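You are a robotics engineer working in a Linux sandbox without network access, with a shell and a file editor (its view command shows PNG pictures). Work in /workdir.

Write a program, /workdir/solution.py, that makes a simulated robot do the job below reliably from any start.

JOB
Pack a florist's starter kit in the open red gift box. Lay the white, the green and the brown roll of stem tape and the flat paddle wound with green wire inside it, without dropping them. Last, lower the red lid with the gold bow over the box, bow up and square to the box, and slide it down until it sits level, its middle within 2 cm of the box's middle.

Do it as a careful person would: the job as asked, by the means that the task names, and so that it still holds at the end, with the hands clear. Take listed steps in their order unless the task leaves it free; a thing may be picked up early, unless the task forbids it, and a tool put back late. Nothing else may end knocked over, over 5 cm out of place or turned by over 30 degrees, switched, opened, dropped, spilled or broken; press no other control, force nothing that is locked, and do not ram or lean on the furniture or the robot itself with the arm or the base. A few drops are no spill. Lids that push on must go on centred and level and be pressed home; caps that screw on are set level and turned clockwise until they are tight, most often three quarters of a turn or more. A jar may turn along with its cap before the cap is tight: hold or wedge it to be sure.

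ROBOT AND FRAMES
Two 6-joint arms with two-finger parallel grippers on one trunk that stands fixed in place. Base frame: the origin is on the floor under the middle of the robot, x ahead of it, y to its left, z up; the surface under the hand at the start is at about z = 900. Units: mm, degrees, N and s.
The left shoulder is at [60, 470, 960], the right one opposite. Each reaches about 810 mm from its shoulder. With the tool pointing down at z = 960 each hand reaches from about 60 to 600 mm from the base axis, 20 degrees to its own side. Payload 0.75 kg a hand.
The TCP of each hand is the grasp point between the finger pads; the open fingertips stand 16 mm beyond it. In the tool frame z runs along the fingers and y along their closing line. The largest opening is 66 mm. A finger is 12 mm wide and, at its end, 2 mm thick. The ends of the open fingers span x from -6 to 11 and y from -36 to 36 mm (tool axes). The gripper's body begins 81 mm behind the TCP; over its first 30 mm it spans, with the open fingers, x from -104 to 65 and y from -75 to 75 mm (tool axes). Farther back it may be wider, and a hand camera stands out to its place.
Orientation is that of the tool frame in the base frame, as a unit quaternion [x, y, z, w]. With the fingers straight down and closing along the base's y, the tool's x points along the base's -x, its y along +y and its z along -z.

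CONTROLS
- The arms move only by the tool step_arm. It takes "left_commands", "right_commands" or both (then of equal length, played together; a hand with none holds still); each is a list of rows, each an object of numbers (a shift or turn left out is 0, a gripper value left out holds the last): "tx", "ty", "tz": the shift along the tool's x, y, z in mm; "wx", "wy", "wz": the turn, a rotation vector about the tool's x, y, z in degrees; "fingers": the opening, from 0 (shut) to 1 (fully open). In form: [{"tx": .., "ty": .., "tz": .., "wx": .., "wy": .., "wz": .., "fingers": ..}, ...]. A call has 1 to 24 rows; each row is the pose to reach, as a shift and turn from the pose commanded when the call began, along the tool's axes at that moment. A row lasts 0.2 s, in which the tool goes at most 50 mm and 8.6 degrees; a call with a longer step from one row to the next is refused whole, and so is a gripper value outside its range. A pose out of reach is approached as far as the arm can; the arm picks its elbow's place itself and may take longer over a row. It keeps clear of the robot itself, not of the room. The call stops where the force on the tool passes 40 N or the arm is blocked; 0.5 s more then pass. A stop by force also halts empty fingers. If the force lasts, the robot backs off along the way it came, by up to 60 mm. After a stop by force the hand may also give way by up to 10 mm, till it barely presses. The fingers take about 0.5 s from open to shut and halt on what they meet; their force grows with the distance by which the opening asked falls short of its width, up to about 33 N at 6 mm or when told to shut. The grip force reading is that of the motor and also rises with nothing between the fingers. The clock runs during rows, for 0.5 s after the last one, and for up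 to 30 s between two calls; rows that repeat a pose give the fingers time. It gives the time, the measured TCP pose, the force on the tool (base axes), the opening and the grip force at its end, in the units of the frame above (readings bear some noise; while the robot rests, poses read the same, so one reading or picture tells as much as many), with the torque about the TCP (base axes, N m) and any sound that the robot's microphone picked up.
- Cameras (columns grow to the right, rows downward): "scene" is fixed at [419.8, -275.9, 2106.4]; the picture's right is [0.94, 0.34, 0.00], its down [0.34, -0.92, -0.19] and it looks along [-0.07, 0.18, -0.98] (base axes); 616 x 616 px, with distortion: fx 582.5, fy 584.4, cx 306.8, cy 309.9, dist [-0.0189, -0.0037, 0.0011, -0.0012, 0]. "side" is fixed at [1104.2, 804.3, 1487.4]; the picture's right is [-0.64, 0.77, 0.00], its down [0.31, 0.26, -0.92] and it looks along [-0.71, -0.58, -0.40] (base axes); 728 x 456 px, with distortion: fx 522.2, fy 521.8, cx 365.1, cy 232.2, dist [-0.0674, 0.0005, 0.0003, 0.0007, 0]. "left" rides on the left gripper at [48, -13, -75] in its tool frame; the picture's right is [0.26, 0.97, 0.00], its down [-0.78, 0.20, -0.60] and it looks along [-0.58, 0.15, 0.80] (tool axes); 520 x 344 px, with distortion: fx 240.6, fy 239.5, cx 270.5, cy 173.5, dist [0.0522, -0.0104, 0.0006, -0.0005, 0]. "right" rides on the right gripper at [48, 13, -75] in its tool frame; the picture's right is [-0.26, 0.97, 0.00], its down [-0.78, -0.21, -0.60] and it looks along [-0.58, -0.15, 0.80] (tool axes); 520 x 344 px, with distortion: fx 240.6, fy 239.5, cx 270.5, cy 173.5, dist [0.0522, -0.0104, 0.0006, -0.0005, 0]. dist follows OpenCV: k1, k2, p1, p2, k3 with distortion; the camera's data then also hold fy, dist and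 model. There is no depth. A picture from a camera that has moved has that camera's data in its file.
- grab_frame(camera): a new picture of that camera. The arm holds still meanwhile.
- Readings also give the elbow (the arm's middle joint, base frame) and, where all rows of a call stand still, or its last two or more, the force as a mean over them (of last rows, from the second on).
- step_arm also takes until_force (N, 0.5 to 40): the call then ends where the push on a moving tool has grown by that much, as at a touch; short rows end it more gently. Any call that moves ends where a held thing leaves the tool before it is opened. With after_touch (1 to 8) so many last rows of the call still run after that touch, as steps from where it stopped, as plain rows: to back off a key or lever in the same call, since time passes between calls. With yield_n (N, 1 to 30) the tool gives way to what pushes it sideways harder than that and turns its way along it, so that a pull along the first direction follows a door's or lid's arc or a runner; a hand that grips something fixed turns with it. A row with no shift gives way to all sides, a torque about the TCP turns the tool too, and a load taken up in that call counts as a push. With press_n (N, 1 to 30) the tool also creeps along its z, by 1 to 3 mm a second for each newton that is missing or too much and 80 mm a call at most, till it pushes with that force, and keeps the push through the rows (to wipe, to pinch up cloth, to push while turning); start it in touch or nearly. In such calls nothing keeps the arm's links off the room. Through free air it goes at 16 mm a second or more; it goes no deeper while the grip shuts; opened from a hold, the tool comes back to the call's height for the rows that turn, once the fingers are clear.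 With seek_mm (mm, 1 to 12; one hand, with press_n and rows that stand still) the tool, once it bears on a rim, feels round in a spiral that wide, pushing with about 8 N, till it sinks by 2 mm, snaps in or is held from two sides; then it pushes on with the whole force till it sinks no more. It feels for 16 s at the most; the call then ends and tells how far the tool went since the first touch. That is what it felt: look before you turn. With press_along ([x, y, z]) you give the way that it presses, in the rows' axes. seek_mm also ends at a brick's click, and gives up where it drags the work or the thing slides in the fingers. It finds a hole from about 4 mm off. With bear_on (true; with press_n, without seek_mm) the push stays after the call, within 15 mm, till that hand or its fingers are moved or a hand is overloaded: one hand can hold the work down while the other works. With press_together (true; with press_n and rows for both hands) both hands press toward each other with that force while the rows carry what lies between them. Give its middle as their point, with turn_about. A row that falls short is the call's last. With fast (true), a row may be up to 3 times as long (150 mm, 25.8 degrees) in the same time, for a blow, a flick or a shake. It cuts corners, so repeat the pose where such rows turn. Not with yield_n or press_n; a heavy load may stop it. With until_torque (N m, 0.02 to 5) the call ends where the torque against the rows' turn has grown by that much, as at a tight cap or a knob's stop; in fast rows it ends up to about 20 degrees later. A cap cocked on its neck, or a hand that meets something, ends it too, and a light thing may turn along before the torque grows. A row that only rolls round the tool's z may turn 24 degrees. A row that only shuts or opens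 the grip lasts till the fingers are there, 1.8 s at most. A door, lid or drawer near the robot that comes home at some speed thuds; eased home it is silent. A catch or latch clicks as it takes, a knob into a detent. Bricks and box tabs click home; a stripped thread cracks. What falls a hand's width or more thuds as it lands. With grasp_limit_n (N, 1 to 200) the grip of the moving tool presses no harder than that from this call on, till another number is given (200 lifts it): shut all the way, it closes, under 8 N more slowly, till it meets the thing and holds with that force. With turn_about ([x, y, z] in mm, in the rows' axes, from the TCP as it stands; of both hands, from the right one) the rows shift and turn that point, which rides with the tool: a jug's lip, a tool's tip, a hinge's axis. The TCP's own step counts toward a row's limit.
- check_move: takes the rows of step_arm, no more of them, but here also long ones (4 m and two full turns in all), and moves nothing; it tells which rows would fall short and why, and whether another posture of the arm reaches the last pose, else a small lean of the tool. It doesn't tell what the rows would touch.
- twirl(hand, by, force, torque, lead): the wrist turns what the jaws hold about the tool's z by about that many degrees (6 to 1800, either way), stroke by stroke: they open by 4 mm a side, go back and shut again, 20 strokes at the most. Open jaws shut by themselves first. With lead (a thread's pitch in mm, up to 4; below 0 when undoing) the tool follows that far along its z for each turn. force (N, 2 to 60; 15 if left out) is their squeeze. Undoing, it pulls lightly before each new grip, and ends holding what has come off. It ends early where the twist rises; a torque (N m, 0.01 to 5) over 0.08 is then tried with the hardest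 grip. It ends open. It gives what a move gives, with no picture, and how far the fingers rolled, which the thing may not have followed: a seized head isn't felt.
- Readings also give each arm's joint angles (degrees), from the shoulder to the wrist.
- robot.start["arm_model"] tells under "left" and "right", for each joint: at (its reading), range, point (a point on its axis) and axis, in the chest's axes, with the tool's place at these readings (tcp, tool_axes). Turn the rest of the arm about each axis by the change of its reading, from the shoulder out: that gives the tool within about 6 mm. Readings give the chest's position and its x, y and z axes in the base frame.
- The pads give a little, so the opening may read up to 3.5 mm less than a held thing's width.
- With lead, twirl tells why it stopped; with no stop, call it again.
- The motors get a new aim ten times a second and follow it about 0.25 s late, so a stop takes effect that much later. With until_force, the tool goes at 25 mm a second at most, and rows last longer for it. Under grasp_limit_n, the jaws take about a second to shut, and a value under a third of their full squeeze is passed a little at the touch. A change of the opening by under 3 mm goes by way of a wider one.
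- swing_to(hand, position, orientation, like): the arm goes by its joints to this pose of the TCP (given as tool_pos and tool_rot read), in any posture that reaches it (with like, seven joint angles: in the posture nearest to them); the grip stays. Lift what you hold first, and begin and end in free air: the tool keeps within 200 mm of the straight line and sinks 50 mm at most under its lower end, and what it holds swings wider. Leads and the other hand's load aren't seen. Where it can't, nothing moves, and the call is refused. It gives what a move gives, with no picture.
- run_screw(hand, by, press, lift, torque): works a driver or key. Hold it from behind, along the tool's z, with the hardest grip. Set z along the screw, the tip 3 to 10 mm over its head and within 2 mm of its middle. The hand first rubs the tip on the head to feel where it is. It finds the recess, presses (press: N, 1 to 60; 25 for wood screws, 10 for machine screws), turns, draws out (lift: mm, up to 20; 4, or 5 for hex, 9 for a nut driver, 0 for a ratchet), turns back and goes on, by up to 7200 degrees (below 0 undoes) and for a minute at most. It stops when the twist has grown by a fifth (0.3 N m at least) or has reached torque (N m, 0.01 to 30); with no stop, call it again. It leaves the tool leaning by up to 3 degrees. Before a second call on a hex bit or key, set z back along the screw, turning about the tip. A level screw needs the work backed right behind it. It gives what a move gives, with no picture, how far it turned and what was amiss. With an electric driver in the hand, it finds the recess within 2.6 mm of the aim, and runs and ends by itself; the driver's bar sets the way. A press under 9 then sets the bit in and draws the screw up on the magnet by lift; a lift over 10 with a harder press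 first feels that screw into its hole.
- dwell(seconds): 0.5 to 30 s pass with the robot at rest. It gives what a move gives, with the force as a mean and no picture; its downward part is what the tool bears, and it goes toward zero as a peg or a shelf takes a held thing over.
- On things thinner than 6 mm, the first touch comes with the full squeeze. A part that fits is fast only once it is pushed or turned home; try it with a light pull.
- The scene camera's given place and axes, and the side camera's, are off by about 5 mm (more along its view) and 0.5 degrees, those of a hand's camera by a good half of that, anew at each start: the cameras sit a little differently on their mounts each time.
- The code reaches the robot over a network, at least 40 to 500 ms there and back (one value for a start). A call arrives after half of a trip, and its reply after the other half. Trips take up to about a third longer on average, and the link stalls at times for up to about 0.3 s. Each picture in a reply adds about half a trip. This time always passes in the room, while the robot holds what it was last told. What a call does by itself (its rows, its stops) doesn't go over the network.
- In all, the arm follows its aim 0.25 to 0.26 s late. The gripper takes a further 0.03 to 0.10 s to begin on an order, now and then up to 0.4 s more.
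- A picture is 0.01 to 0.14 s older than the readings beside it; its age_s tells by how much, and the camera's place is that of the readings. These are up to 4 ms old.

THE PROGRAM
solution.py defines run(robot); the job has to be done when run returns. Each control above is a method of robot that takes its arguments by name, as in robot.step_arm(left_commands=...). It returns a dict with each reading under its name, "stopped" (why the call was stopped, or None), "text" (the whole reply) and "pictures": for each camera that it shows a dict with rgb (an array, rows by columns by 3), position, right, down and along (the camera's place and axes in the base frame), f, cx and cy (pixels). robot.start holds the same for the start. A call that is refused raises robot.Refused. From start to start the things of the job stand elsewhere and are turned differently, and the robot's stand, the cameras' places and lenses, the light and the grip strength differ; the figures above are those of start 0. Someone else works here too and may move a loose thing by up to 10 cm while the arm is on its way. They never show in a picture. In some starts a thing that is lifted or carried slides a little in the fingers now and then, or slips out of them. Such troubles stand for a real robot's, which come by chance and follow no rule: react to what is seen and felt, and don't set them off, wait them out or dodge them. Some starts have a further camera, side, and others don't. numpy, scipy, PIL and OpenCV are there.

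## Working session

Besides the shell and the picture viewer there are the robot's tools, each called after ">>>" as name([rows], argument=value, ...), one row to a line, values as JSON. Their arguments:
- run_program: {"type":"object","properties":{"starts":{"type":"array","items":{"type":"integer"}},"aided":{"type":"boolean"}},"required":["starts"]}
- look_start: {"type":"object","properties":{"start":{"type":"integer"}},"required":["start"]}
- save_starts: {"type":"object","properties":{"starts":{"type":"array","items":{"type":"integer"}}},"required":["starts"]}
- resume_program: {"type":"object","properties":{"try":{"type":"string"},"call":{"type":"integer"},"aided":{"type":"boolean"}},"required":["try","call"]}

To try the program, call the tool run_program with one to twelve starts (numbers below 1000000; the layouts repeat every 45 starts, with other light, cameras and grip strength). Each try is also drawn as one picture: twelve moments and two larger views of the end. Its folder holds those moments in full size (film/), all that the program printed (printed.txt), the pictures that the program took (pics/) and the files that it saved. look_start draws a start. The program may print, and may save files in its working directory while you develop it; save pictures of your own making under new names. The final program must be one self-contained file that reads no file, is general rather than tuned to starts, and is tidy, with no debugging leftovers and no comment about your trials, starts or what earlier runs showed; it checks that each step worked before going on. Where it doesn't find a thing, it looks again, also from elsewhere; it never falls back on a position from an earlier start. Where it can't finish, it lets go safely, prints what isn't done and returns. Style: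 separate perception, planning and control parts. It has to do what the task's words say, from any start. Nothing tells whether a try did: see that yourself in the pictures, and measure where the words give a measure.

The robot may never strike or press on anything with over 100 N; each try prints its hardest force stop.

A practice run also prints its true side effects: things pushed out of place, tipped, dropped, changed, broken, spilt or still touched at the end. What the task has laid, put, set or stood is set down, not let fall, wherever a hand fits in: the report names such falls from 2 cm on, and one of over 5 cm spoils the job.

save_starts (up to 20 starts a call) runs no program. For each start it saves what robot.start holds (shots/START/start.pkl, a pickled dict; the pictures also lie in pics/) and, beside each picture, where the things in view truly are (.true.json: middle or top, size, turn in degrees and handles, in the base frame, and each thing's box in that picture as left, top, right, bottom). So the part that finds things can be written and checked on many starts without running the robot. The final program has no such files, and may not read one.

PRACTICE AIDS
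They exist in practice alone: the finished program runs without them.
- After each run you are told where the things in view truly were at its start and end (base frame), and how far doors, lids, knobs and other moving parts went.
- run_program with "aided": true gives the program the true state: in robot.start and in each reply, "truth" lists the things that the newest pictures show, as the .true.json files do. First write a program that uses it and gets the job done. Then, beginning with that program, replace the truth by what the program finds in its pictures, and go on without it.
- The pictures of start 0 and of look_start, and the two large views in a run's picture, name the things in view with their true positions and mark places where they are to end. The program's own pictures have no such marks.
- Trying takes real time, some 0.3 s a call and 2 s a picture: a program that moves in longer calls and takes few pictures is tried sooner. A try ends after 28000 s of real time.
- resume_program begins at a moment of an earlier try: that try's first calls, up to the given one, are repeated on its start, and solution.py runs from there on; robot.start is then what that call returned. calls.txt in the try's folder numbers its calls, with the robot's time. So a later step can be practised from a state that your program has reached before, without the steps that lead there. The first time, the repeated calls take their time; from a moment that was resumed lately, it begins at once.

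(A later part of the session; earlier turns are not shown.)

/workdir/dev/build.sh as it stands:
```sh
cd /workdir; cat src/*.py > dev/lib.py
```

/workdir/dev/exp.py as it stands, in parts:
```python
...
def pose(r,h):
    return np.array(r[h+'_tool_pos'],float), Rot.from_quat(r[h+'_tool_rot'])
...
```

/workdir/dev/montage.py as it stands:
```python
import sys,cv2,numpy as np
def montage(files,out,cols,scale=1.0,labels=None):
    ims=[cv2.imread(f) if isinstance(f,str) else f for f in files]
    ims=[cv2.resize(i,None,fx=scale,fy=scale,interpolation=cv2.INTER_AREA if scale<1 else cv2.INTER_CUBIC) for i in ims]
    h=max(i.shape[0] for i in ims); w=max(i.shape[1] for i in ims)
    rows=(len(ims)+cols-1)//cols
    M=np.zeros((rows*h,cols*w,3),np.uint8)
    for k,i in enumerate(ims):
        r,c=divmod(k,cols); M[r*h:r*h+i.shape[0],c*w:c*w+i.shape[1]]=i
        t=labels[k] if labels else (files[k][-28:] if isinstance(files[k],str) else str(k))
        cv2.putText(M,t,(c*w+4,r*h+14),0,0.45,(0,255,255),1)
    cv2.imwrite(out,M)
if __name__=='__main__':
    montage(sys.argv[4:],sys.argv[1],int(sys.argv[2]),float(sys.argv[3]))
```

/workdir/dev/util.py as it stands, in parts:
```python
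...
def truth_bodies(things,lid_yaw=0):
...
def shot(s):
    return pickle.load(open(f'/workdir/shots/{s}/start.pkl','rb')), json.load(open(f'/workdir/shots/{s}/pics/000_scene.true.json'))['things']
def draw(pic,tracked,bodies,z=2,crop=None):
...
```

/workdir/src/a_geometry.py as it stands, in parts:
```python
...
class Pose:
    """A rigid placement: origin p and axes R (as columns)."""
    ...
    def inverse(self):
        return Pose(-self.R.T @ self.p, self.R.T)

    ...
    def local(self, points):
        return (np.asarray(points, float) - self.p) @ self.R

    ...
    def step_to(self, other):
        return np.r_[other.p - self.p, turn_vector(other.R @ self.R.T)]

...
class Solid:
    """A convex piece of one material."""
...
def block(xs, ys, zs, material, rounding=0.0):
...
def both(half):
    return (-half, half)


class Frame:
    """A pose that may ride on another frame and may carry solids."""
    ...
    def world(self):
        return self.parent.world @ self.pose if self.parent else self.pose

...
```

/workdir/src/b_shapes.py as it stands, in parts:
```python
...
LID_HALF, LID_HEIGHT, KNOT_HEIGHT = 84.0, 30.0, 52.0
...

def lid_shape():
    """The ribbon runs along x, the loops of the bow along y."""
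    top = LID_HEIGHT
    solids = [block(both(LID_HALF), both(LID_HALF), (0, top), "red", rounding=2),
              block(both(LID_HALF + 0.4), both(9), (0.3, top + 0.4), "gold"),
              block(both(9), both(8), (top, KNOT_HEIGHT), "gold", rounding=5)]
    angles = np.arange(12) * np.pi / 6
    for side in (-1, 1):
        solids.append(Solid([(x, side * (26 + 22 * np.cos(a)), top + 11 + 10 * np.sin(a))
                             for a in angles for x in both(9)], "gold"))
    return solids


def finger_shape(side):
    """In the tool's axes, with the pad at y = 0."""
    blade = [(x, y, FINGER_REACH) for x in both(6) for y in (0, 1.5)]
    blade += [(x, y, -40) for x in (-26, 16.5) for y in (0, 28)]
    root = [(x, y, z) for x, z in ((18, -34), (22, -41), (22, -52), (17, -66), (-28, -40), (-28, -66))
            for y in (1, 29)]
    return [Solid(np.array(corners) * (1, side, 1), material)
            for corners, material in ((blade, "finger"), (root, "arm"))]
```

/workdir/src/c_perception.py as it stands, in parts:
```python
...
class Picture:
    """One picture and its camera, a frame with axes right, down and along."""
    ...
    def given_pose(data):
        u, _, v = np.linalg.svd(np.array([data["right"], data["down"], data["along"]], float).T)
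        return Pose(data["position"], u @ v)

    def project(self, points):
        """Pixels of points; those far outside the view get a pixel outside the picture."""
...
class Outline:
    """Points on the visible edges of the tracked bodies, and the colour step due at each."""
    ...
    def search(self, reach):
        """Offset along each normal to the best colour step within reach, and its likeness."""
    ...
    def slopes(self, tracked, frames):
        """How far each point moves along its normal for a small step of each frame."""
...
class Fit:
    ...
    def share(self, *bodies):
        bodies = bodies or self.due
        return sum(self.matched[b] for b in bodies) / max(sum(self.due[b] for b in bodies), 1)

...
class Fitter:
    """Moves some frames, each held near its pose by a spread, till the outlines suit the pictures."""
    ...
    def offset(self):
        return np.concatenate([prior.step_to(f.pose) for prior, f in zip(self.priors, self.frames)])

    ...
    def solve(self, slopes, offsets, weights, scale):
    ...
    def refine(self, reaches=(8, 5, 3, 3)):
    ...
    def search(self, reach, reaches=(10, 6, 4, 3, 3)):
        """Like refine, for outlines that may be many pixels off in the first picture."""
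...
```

View /workdir/v/a.png

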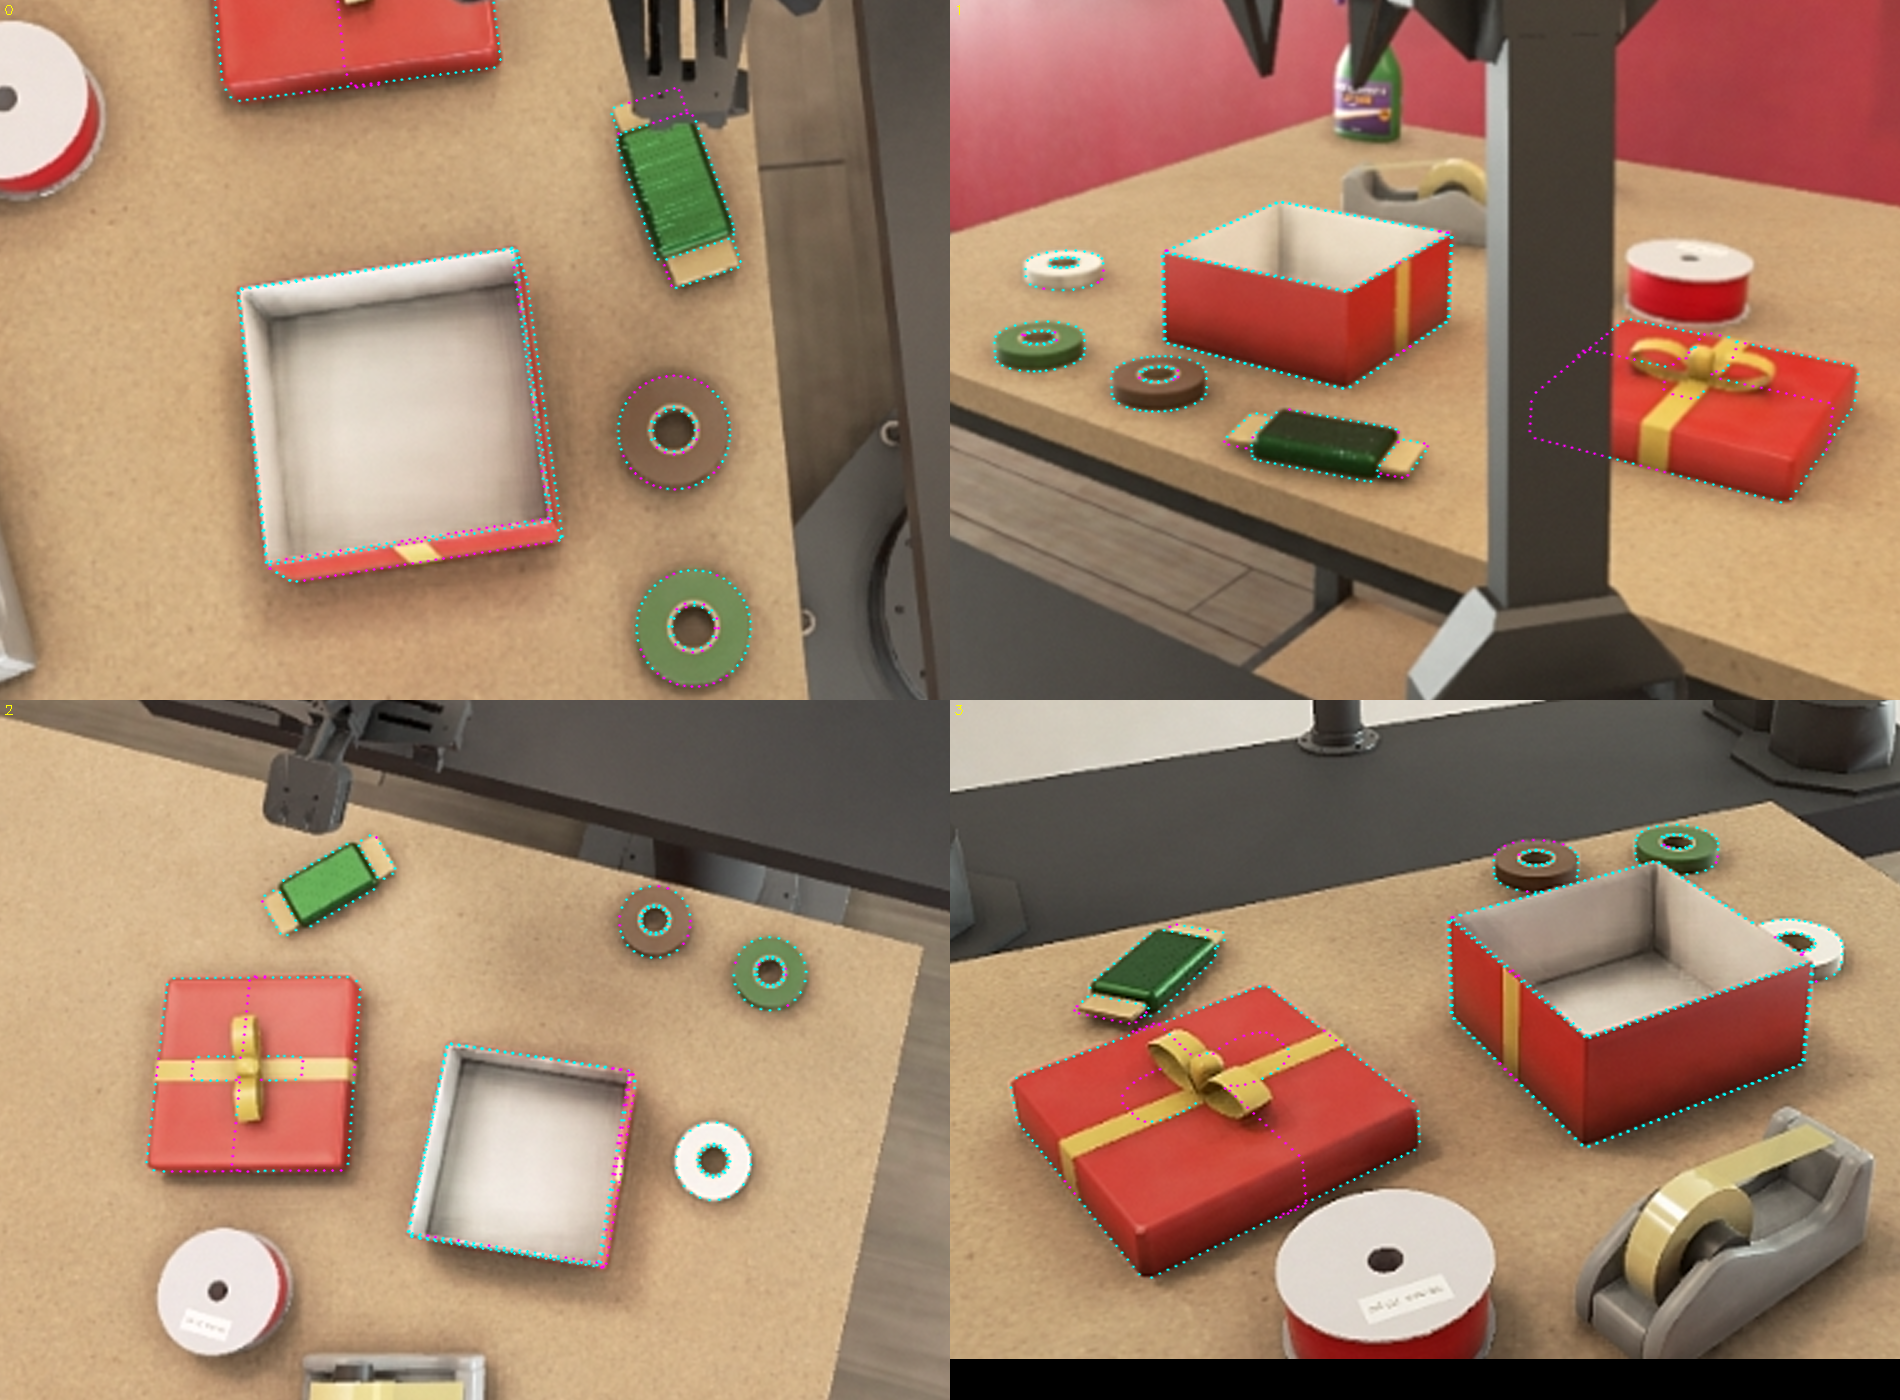

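```bash
cd /workdir; python3 - <<'E'
import re
s=open('src/b_shapes.py').read()
a=s.index('def lid_shape'); b=s.index('def finger_shape')
s=s[:a]+'''def lid_shape():
    """The ribbon runs along y, the loops of the bow along x."""
    top, skin = LID_HEIGHT, 0.4
    solids = [block(both(LID_HALF), both(LID_HALF), (0, top), "red", rounding=2),
              block(both(9), both(LID_HALF + skin), (top, top + skin), "gold"),
              block(both(8), both(9), (top, KNOT_HEIGHT), "gold", rounding=5)]
    angles = np.arange(12) * np.pi / 6
    for side in (-1, 1):
        solids.append(block(both(9), (side * LID_HALF, side * (LID_HALF + skin)), (0, top), "gold"))
        solids.append(Solid([(side * (26 + 22 * np.cos(a)), y, top + 11 + 10 * np.sin(a))
                             for a in angles for y in both(9)], "gold"))
    return solids


'''+s[b:]
open('src/b_shapes.py','w').write(s)
E
sh dev/build.sh
cat >> dev/util.py <<'E'
def rpose(r,h): return Pose(r[h+'_tool_pos'],Rotation.from_quat(r[h+'_tool_rot']).as_matrix())
def handframes(r,h,data,mount=None):
    hand=Frame(rpose(r,h),name='hand'); w=r[h+'_gripper_width']
    cam=Frame(mount or hand.pose.inverse()@Picture.given_pose(data),hand,name='cam')
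    F=[Frame(Pose((0,s*w/2,0)),hand,finger_shape(s),name=f'f{s}') for s in (-1,1)]
    return hand,cam,F
E
cat > dev/t2.py <<'E'
from util import *
ims=[];D=[]
for s in (2,3,7,14):
    L=pickle.load(open(f'/workdir/runs/004_start{s}/log.pkl','rb')); d,T=shot(s); B=truth_bodies(T); mount={}
    for h in ('left','right'):
        hand,cam,F=handframes(L[0][1],h,L[0][1]['pictures'][h]); pic=Picture(L[0][1]['pictures'][h],cam); m0=cam.pose
        f=Fitter([pic],F,F,{cam:[2.5,2.5,2.5,.3,.3,.3]}).search(14); mount[h]=cam.pose
        print(s,h,'mount',m0.step_to(cam.pose),round(f.share(),2))
    for t,r,e in L:
        if t!='pic' or e[0]=='scene': continue
        h=e[0]; hand,cam,F=handframes(e[1],h,r['pictures'][h],mount[h]); pic=Picture(r['pictures'][h],cam); p0=hand.pose
        things=list(B.values())
        f=Fitter([pic],things,things+F,{hand:[8,8,8,3,3,3]}).search(44)
        st=p0.step_to(hand.pose); q=np.array(e[1][h+'_joint angles'])
        print(s,h[0],'q',np.delete(q,2).round(0),'tool',(p0.R.T@st[:3]).round(1),(p0.R.T@st[3:]).round(1),'sh %.2f n %d'%(f.share(),sum(f.matched.values())),f.spread[hand].max().round(1))
        D.append((s,h,q,p0,hand.pose,f.share(),sum(f.matched.values()),f.spread[hand],e[1],r['pictures'][h],mount[h]))
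        if s==3 and len(ims)<20: ims.append(draw(pic,things+F,things+F,1.25))
montage(ims[:3]+ims[6:9]+ims[14:20],'/workdir/v/a.png',3)
pickle.dump(D,open('/workdir/dev/D.pkl','wb'))
E
python3 dev/t2.py | awk '/mount/ || /^(3|7) /'
```

```text
2 left mount [-0.62 -1.27 -2.   -0.33  0.11  0.63] 0.49
2 right mount [-0.45  3.01 -1.45 -0.09  0.07 -0.02] 0.49
3 left mount [-5.96  2.27  5.44 -0.04  0.04  0.11] 0.5
3 right mount [-1.52 -0.94  5.51  0.02  0.1   0.05] 0.42
3 l q [ 44.  21.  56.  -1.  79. -28.] tool [12.2  4.1 -1. ] [2.9 1.9 2.6] sh 0.92 n 522 0.6
3 l q [45. 10. 88. -1. 43. 24.] tool [ 5.2 10.2  1. ] [-0.1  3.1  2. ] sh 0.93 n 287 0.6
3 l q [48. 30. 53. -1. 68. -2.] tool [10.4  7.5 -1.2] [1.6 2.5 2.4] sh 0.99 n 342 0.5
3 l q [ 53.  14.  69.  -1.  70. -18.] tool [13.6  6.  -0.8] [2.4 2.3 2.4] sh 0.92 n 370 0.7
3 l q [ 52.  24.  47.  -1. 105.   9.] tool [ 8.2  8.9 -2.9] [1.1 3.  3.1] sh 0.90 n 530 0.7
3 l q [51.  4. 84. -1. 58.  8.] tool [ 8.8  9.3 -0.1] [1.  3.1 2.2] sh 0.87 n 380 0.7
3 l q [43. 23. 73. 23. 56. 62.] tool [-2.   4.1 -4. ] [-1.7  2.5  1.9] sh 0.77 n 226 0.4
3 l q [ 64.  25.  63. -15.  59.   8.] tool [12.4 11.1  0.9] [0.9 3.  2.2] sh 0.87 n 371 0.4
3 l q [53. 23. 64. 15. 57. 58.] tool [-2.6  7.1 -4.6] [-1.8  2.5  1.9] sh 0.92 n 573 0.3
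3 l q [34. 20. 77. 24. 65. 20.] tool [ 2.4  4.9 -4.4] [0.5 3.4 2.3] sh 0.95 n 316 0.5
3 l q [ 61.  15.  71. -28.  72.  30.] tool [ 9.1 11.2  4. ] [-0.4  3.1  2.1] sh 0.87 n 229 0.7
3 l q [ 47.  24.  58.  14.  75. -55.] tool [12.9 -0.  -4.8] [3.3 0.5 2.6] sh 0.93 n 363 0.4
3 l q [49. 38. 42. 12. 61. 59.] tool [-3.6  7.  -3.8] [-1.7  2.7  2.2] sh 0.97 n 263 1.6
3 l q [51. 50. 16.  8. 91.  6.] tool [10.9 11.9  5.7] [1.3 5.9 2.3] sh 0.57 n 195 0.7
3 r q [  7.  38.  34.   1. 116. -24.] tool [ 2.  -4.4 -4.6] [-2.2  1.1  2.8] sh 0.79 n 208 1.3
3 r q [13. 13. 77.  1. 78. -4.] tool [-1.7 -2.5 -6.7] [-1.   2.7  3. ] sh 0.75 n 211 0.8
3 r q [23. -4. 87.  0. 97.  7.] tool [ 4.  -0.9 -5.6] [-0.1  0.3  2.8] sh 0.91 n 265 1.1
3 r q [46.  9. 71.  0. 87.  1.] tool [ 4.6 -0.2 -7.3] [0.  0.5 2.8] sh 0.92 n 440 0.6
3 r q [ 7. -4. 96.  1. 81. -8.] tool [ 3.4 -1.8 -5.9] [-1.   0.6  3.1] sh 0.84 n 250 0.9
3 r q [ 34.   1.  88.   0.  71. -29.] tool [ 5.9 -1.1 -6.8] [-0.3  0.2  2.7] sh 0.86 n 281 0.8
3 r q [26.  5. 83. -7. 76. 92.] tool [ 5.  -0.7 -5. ] [-0.5 -1.1  2.8] sh 0.79 n 226 1.4
3 r q [16. -9. 90.  1. 92. 85.] tool [ 3.3  3.9 -8. ] [ 0.6 -0.1  3.4] sh 0.82 n 185 1.9
3 r q [ 63.  -9. 108. -39.  53. 129.] tool [ 3.9  1.2 -5.7] [-0.2 -0.7  2.7] sh 0.91 n 434 0.4
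3 r q [ 30.   4.  87.   0.  66. -82.] tool [ 1.9  2.7 -5. ] [0.1 1.  3.2] sh 0.92 n 249 1.5
3 r q [  30.   10.   87.   35.   59. -175.] tool [ 2.5  1.  -4.4] [-0.8 -0.4  2.8] sh 0.78 n 324 0.7
3 r q [-16.  -7.  98.  21.  73. -88.] tool [ 3.5  0.6 -4. ] [-0.9  0.1  2.9] sh 0.83 n 233 1.1
3 r q [ 37.  -7. 106.  38.  51.  -4.] tool [ 5.1 -0.6 -5.8] [-0.2  0.6  2.7] sh 0.94 n 468 0.6
3 r q [ 28.  18.  71.   1.  92. 116.] tool [ 4.3  5.9 -6.7] [ 1.2 -1.1  3.5] sh 0.84 n 191 1.1
7 left mount [-3.21  0.55 -0.98  0.1  -0.04 -0.37] 0.46
7 right mount [-1.55 -2.16  6.65 -0.08  0.01  0.25] 0.52
7 l q [37.  2. 87. -1. 59. -9.] tool [ 2.6 -0.3 -1.9] [ 0.6 -1.5 -1.1] sh 0.90 n 392 0.5
7 l q [37.  3. 85. -1. 73. -6.] tool [ 2.8 -0.8 -1.5] [ 0.9 -1.5 -0.7] sh 0.92 n 316 0.7
7 l q [ 37.  -9. 114.  -1.  37.  15.] tool [ 2.2  0.8 -3.4] [ 0.6 -0.8 -1.6] sh 0.89 n 420 0.4
7 l q [ 34.  -9. 104.  -2.  46.  -4.] tool [ 2.6  0.2 -2.5] [ 0.4 -1.3 -1.4] sh 0.91 n 431 0.4
7 l q [33. -4. 91. -1. 66. -7.] tool [ 3.  -0.6 -1.9] [ 0.8 -1.5 -1. ] sh 0.92 n 449 0.7
7 l q [35.  7. 83. -1. 51. 26.] tool [ 2.8  1.3 -3.3] [ 1.2 -0.7 -1.1] sh 0.95 n 297 1.4
7 l q [ 31.  28.  46.  -9.  92. -63.] tool [ 1.4  0.3 -1.3] [-0.7 -1.8 -0.3] sh 0.95 n 440 0.8
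7 l q [  37.   -3.   94.  -13.   53. -175.] tool [ 2.3  3.2 -2.6] [-1.3  1.2 -1.1] sh 0.86 n 322 0.6
7 l q [  37.   -4.   95.  -13.   53. -175.] tool [ 2.2  3.7 -2.6] [-1.2  1.2 -1.2] sh 0.83 n 387 0.5
7 l q [ 28.  18.  56. -19.  80. -94.] tool [-2.7  6.5 -1.4] [-0.4 -0.2  0.3] sh 0.82 n 123 4.2
7 l q [ 40.  35.  15. -22. 108.   9.] tool [ 0.8  2.2 -3.1] [ 1.6 -0.8  0.2] sh 0.97 n 184 1.9
7 l q [ 20.  18.  64.   1.  74. 100.] tool [ 4.8  1.2 -2.8] [ 0.8  1.3 -0.6] sh 0.88 n 97 3.7
7 l q [ 34.  42.  14. -30. 107. 167.] tool [ 6.1  0.4 -0.9] [-1.8  1.1  0.2] sh 0.82 n 227 1.5
7 l q [ 34.  42.  16. -30. 106. 168.] tool [ 3.8 -1.1 -4. ] [-1.9  2.1 -0.6] sh 0.70 n 156 2.5
7 r q [28. 19. 57. -0. 87. 10.] tool [  4.4   8.  -12.6] [ 2.6 -0.8  2.6] sh 0.83 n 237 1.5
7 r q [ 37.  23.  57.  -0.  84. -24.] tool [ 1.8  2.4 -6.4] [ 1.8 -0.3  2.5] sh 0.82 n 238 0.8
7 r q [38. 22. 69. -0. 54. 15.] tool [ 4.8  6.4 -8.3] [ 1.1 -1.4  1.5] sh 0.87 n 464 0.6
7 r q [35. 15. 65. -1. 93. 19.] tool [ 1.8  5.5 -7.9] [ 1.9 -1.2  2.4] sh 0.90 n 210 1.6
7 r q [50. 17. 79. -1. 46. -9.] tool [ 1.5  6.2 -7.9] [ 1.2 -0.8  1.4] sh 0.81 n 498 0.5
7 r q [43. 30. 40. -1. 96. 12.] tool [ 3.2  3.  -7. ] [ 1.4 -1.2  2.6] sh 0.85 n 404 0.8
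7 r q [ 45.   8.  96. -19.  43. 145.] tool [ 5.1 -1.3 -5.7] [-1.9  1.3  1.2] sh 0.73 n 177 0.9
7 r q [39. 15. 74.  5. 73. 53.] tool [ 5.2  4.7 -4.2] [ 0.3 -1.8  2. ] sh 0.90 n 265 1.1
7 r q [ 53.  19.  72.  -8.  55. -64.] tool [-0.3 -1.1 -8.5] [1.5 0.3 1.5] sh 0.72 n 424 0.6
7 r q [ 34.  14.  85. -13.  53.  11.] tool [  3.2   6.3 -10.8] [ 1.4 -1.4  1.6] sh 0.84 n 318 0.9
7 r q [ 40.  -6. 104.  -5.  52. -21.] tool [ 1.   0.7 -6.8] [ 1.1 -0.8  1.5] sh 0.84 n 363 0.8
7 r q [ 24.  -6. 112.  29.  36. -86.] tool [ 3.1  2.5 -3.4] [1. 0. 1.] sh 0.74 n 219 0.9
7 r q [32. -6. 98. 22. 52. 68.] tool [ 7.2  2.1 -5.5] [-0.  -1.3  1.5] sh 0.88 n 318 1.5
7 r q [ 49.   2.  90.  -6.  43. 174.] tool [ 8.3 -4.5 -8. ] [-0.7  0.9  1.5] sh 0.85 n 410 0.7
14 left mount [-0.58  1.15  1.79  0.02 -0.12 -0.21] 0.43
14 right mount [-3.7  -0.54  1.49 -0.03 -0.11  0.1 ] 0.49
```

View /workdir/v/a.png

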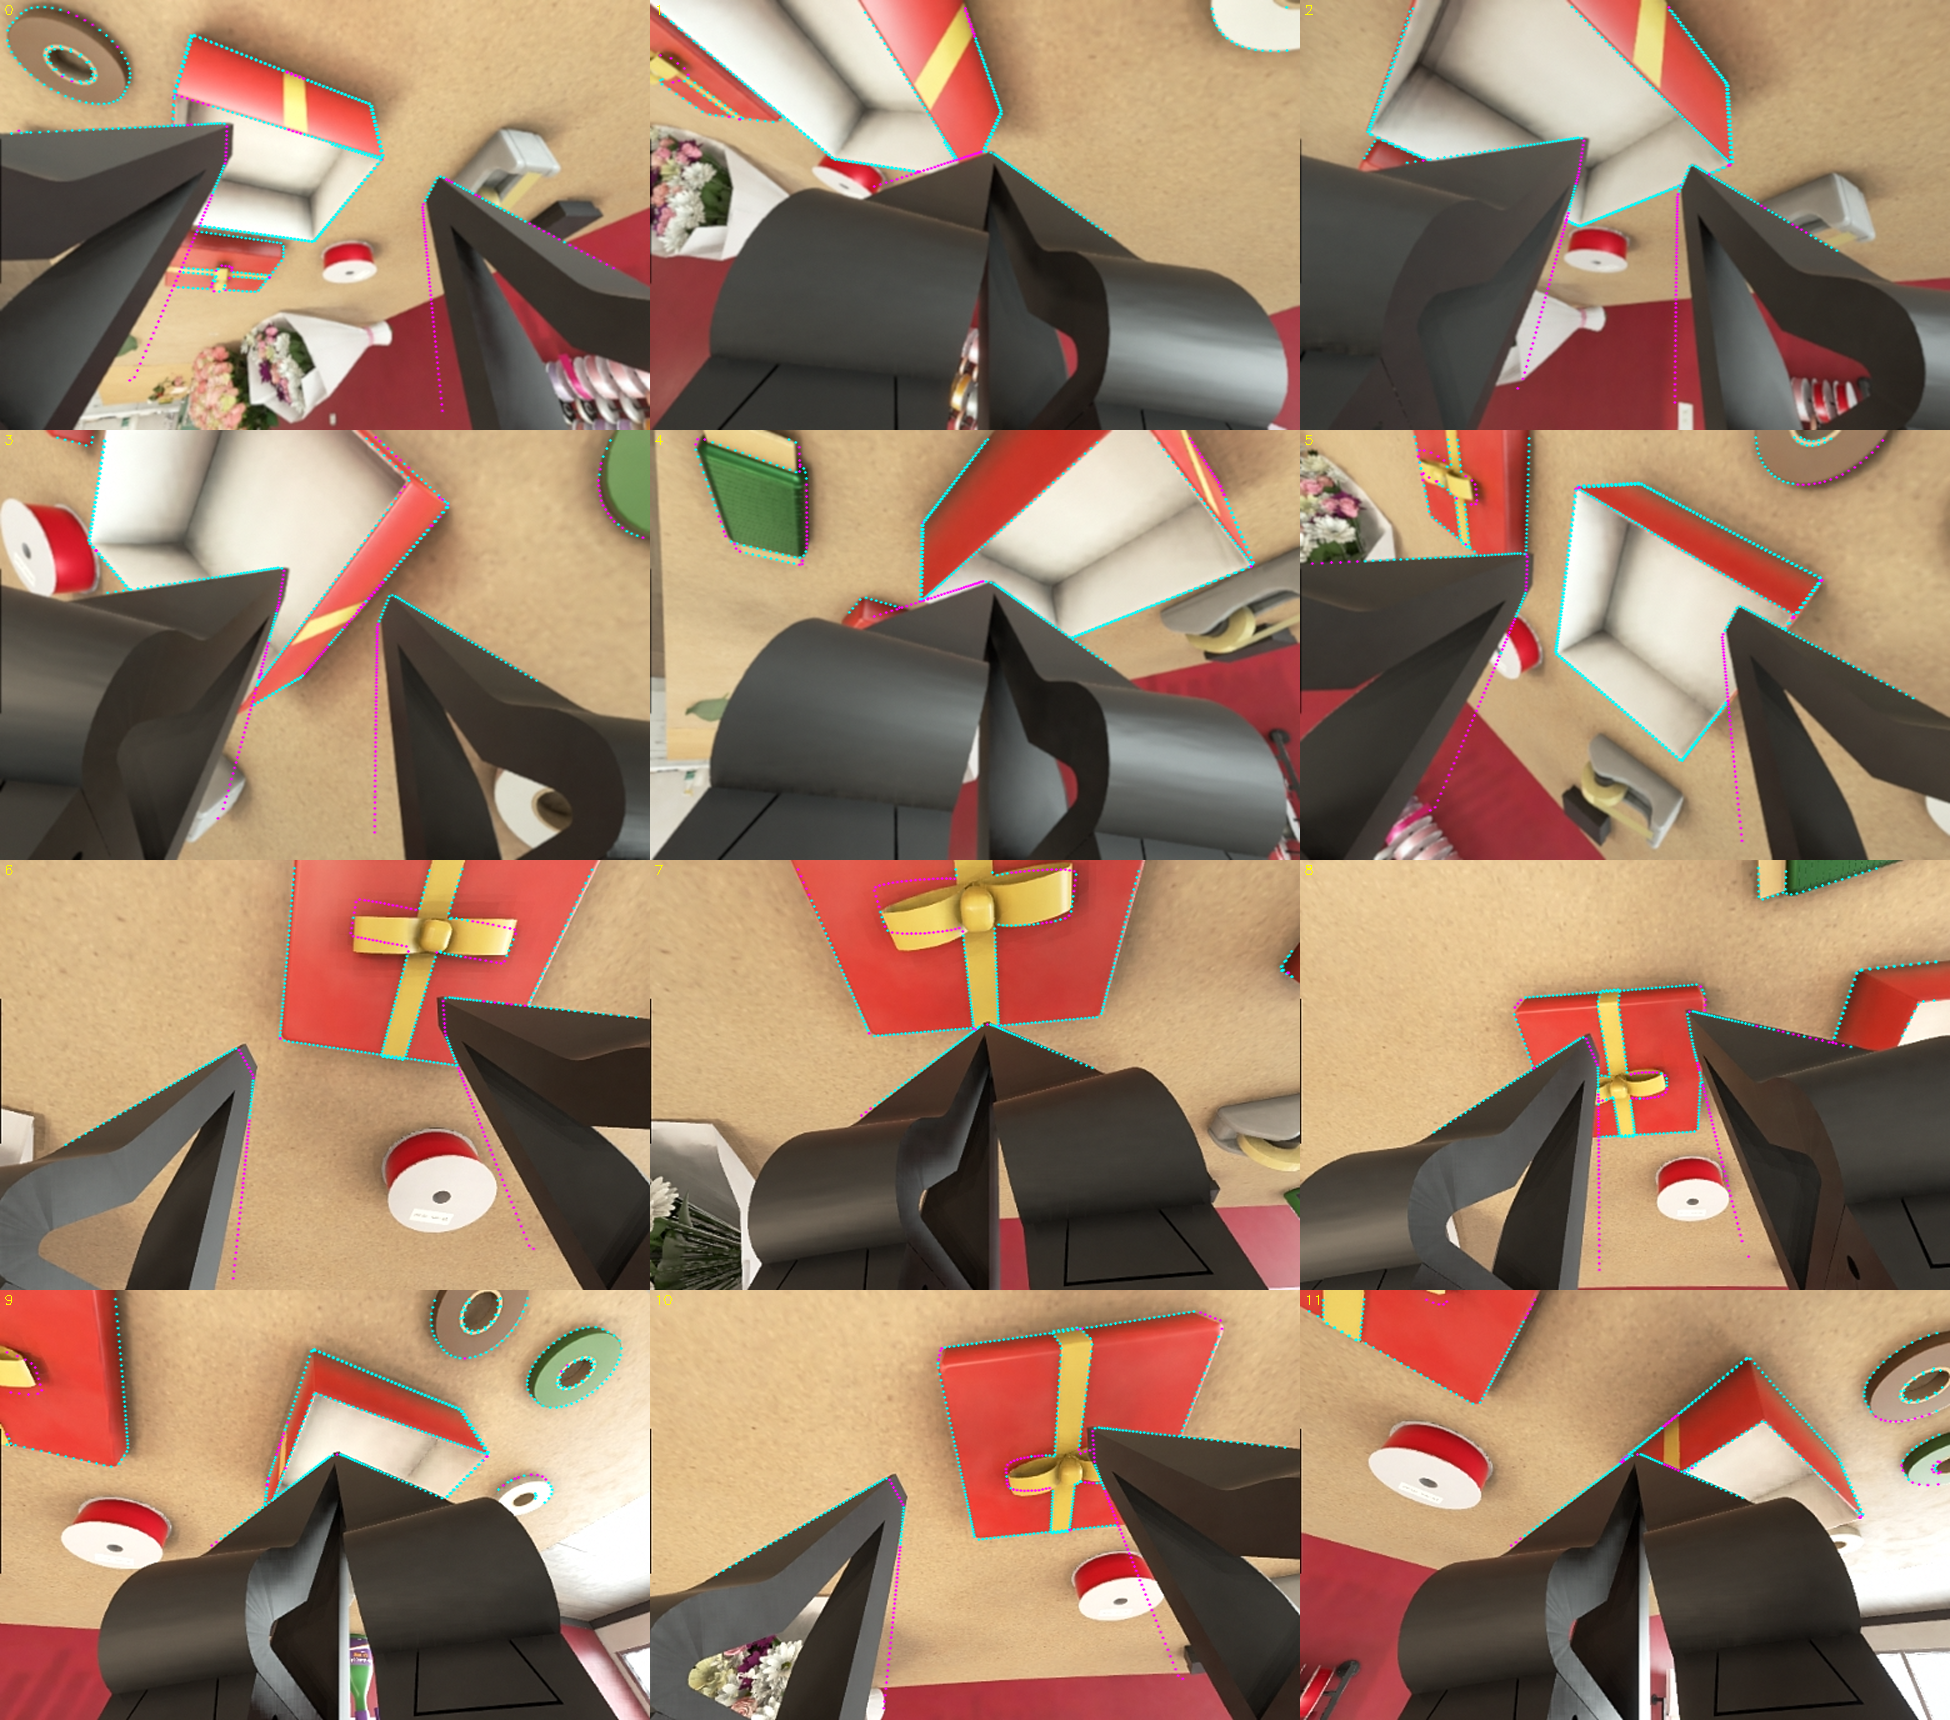

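```bash
cd /workdir; cat > dev/dims.py <<'E'
from util import *
def point_jac(o,tracked,builders,x,eps=1e-3):
    """d(normal px)/d(shape params)"""
    J=np.zeros((len(o.points),len(x)))
    grad=np.stack([((o.picture.project(o.points+0.1*a)-o.pixels)*o.normals).sum(1)/0.1 for a in np.eye(3)],1)
    for bi,b in enumerate(tracked):
        if b.name not in builders: continue
        idx=np.where(o.owner==bi)[0]
        if not len(idx): continue
        P=b.world.local(o.points[idx]); dC=builders[b.name]
        A=[];Bb=[];dA=[];dB=[]
        for s,d in zip(b.solids,dC):
            ia=np.linalg.norm(s.edges[:,0,None]-s.corners,axis=2).argmin(1); ib=np.linalg.norm(s.edges[:,1,None]-s.corners,axis=2).argmin(1)
            A.append(s.edges[:,0]);Bb.append(s.edges[:,1]);dA.append(d[ia]);dB.append(d[ib])
        A,Bb,dA,dB=map(np.concatenate,(A,Bb,dA,dB)); V=Bb-A
        t=np.clip(((P[:,None]-A)*V).sum(2)/(V*V).sum(1),0,1); e=np.linalg.norm(P[:,None]-A-t[...,None]*V,axis=2).argmin(1); t=t[np.arange(len(P)),e]
        dP=dA[e]*(1-t)[:,None,None]+dB[e]*t[:,None,None]
        J[idx]=np.einsum('nc,nck->nk',grad[idx]@b.world.R,dP)
    return J
def derivs(build,x):
    S=build(x); out=[np.zeros(s.corners.shape+(len(x),)) for s in S]
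    for k in range(len(x)):
        y=x.copy(); y[k]+=1e-2
        for o,a,b in zip(out,S,build(y)): o[...,k]=(b.corners-a.corners)/1e-2
    return S,out
def solve_dims(problems,builds,x,sig,names,iters=5,reach=(8,6,4,3,3,3,3,3)):
    x0=x.copy()
    for it in range(iters):
        sh={n:derivs(b,x) for n,b in builds.items()}
        H=np.diag(sig**-2.);g=H@(x0-x);shares=[]
        for F in problems:
            for b in F.bodies:
                if b.name in sh: b.solids=sh[b.name][0]
            shares.append(F.refine((reach[it],3) if it else (8,5)).share())
            os=F.outlines()
            if not os or shares[-1]<0.35: continue
            A=np.vstack([o.slopes(F.tracked,F.frames) for o in os]);Jx=np.vstack([point_jac(o,F.tracked,{n:v[1] for n,v in sh.items()},x) for o in os])
            off,w=np.hstack([o.search(reach[it]) for o in os]); w=w/(1+(off/(0.5+reach[it]/2))**2)**2/1.5**2
            Haa=A.T@(A*w[:,None])+F.stiffness;Hax=A.T@(Jx*w[:,None]);ga=A.T@(w*off)-F.stiffness@F.offset()
            K=np.linalg.solve(Haa,np.c_[Hax,ga]);H+=Jx.T@(Jx*w[:,None])-Hax.T@K[:,:-1];g+=Jx.T@(w*off)-Hax.T@K[:,-1]
        x=x+np.linalg.solve(H,g); sd=np.sqrt(np.diag(np.linalg.inv(H)))
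        if it in (0,iters-2,iters-1): print(it,'share %.2f'%np.mean(shares),' '.join(f'{n}={v:.2f}({e:.2f})' for n,v,e in zip(names,x,sd)),flush=True)
    return x
E
cat > dev/t3.py <<'E'
from dims import *
def fb(side):
    def b(x):
        xa,xb,yi,t,xa1,ya1,xb1,yb1,yt=x
        blade=[(xa,yi,16),(xa,yi+t,16),(xb,yt,16),(xb,yt+t,16),(xa1,ya1,-40),(xa1-2,4,-40),(xb1,yb1,-40),(xb1+6,ya1,-40)]
        return [Solid(np.array(blade)*(1,side,1),'finger'),finger_shape(side)[1]]
    return b
P=[]
for s in range(30):
    d,T=shot(s)
    for h in ('left','right'):
        hand,cam,F=handframes(d,h,d['pictures'][h]); pic=Picture(d['pictures'][h],cam)
        x=np.array([6,-6,0.,1.,16.5,28,-26,6,0])
        for f,sd in zip(F,(-1,1)): f.solids=fb(sd)(x)
        pics=[pic];FF=list(F)
        ft=Fitter(pics,F,F,{cam:[2.5,2.5,2.5,.3,.3,.3]}); ft.search(14); P.append(ft)
D=pickle.load(open('/workdir/dev/D.pkl','rb'))
class MV(Fitter):
    def outlines(self): 
        out=[]
        for pic,F in zip(self.pictures,self.groups):
            o=Outline(pic,F,F); o.owner=o.owner+self.tracked.index(F[0]); out.append(o)
        return out
for s in (2,3,7,14):
    for h in ('left','right'):
        E=[e for e in D if e[0]==s and e[1]==h][:8]
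        hand,cam,_=handframes(E[0][8],h,E[0][9]); pics=[];groups=[]
        for e in E:
            w=e[8][h+'_gripper_width']; F=[Frame(Pose((0,k*w/2,0)),hand,fb(k)(x),name=f'f{k}') for k in (-1,1)]
            pics.append(Picture(e[9],cam));groups.append(F)
        ft=MV(pics,sum(groups,[]),sum(groups,[]),{cam:[2.5,2.5,2.5,.3,.3,.3]}); ft.groups=groups; cam.pose=E[0][10]; P.append(ft)
x=solve_dims(P,{'f-1':fb(-1),'f1':fb(1)},x,np.array([1,1,1,1,5,5,5,5,1.]),'xa xb yi t xa1 ya1 xb1 yb1 yt'.split(),7)
O=np.array([f.offset() for f in P]); print(O[:60].mean(0),O[:60].std(0)); print(O[60:]); print([round(f.refine((3,)).share(),2) for f in P[::4]])
montage([draw(f.pictures[k],f.groups[k],f.groups[k],1.25) for f in P[62:64] for k in (0,1,2)],'/workdir/v/a.png',3)
E
python3 dev/t3.py
```

```text
0 share 0.86 xa=8.38(0.29) xb=-2.30(0.30) yi=-0.34(0.07) t=1.06(0.13) xa1=20.00(0.29) ya1=23.79(0.23) xb1=-21.15(0.34) yb1=4.87(0.10) yt=0.01(0.06)
5 share 0.90 xa=8.33(0.29) xb=-1.82(0.30) yi=-0.06(0.08) t=0.23(0.18) xa1=19.71(0.28) ya1=23.95(0.18) xb1=-20.84(0.34) yb1=4.77(0.10) yt=-0.18(0.06)
6 share 0.90 xa=8.33(0.29) xb=-1.82(0.30) yi=-0.06(0.08) t=0.22(0.18) xa1=19.71(0.28) ya1=23.95(0.18) xb1=-20.84(0.34) yb1=4.76(0.10) yt=-0.18(0.06)
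[-0.72  0.55  0.66 -0.07 -0.02  0.01] [2.33 1.97 3.27 0.14 0.11 0.24]
[[-3.25 -2.9   7.93  0.54  0.11 -0.23]
 [ 2.16  2.87 -2.94 -0.75  0.17  0.01]
 [-2.76  3.13  3.54  0.41  0.12 -0.13]
 [ 2.84 -2.27 -0.84 -0.44  0.32 -0.29]
 [-1.73  3.16 -1.86 -0.02  0.14  0.23]
 [ 2.46 -1.81 -0.12 -0.18  0.11  0.24]
 [ 2.73  1.05 -3.83  0.01 -0.05 -0.38]
 [-1.77 -1.45  1.66 -0.52 -0.14 -0.07]]
[np.float64(0.75), np.float64(0.95), np.float64(0.89), np.float64(0.85), np.float64(0.93), np.float64(0.96), np.float64(0.93), np.float64(0.86), np.float64(0.95), np.float64(0.93), np.float64(0.87), np.float64(0.75), np.float64(0.88), np.float64(0.92), np.float64(0.9), np.float64(0.77), np.float64(0.78)]
```

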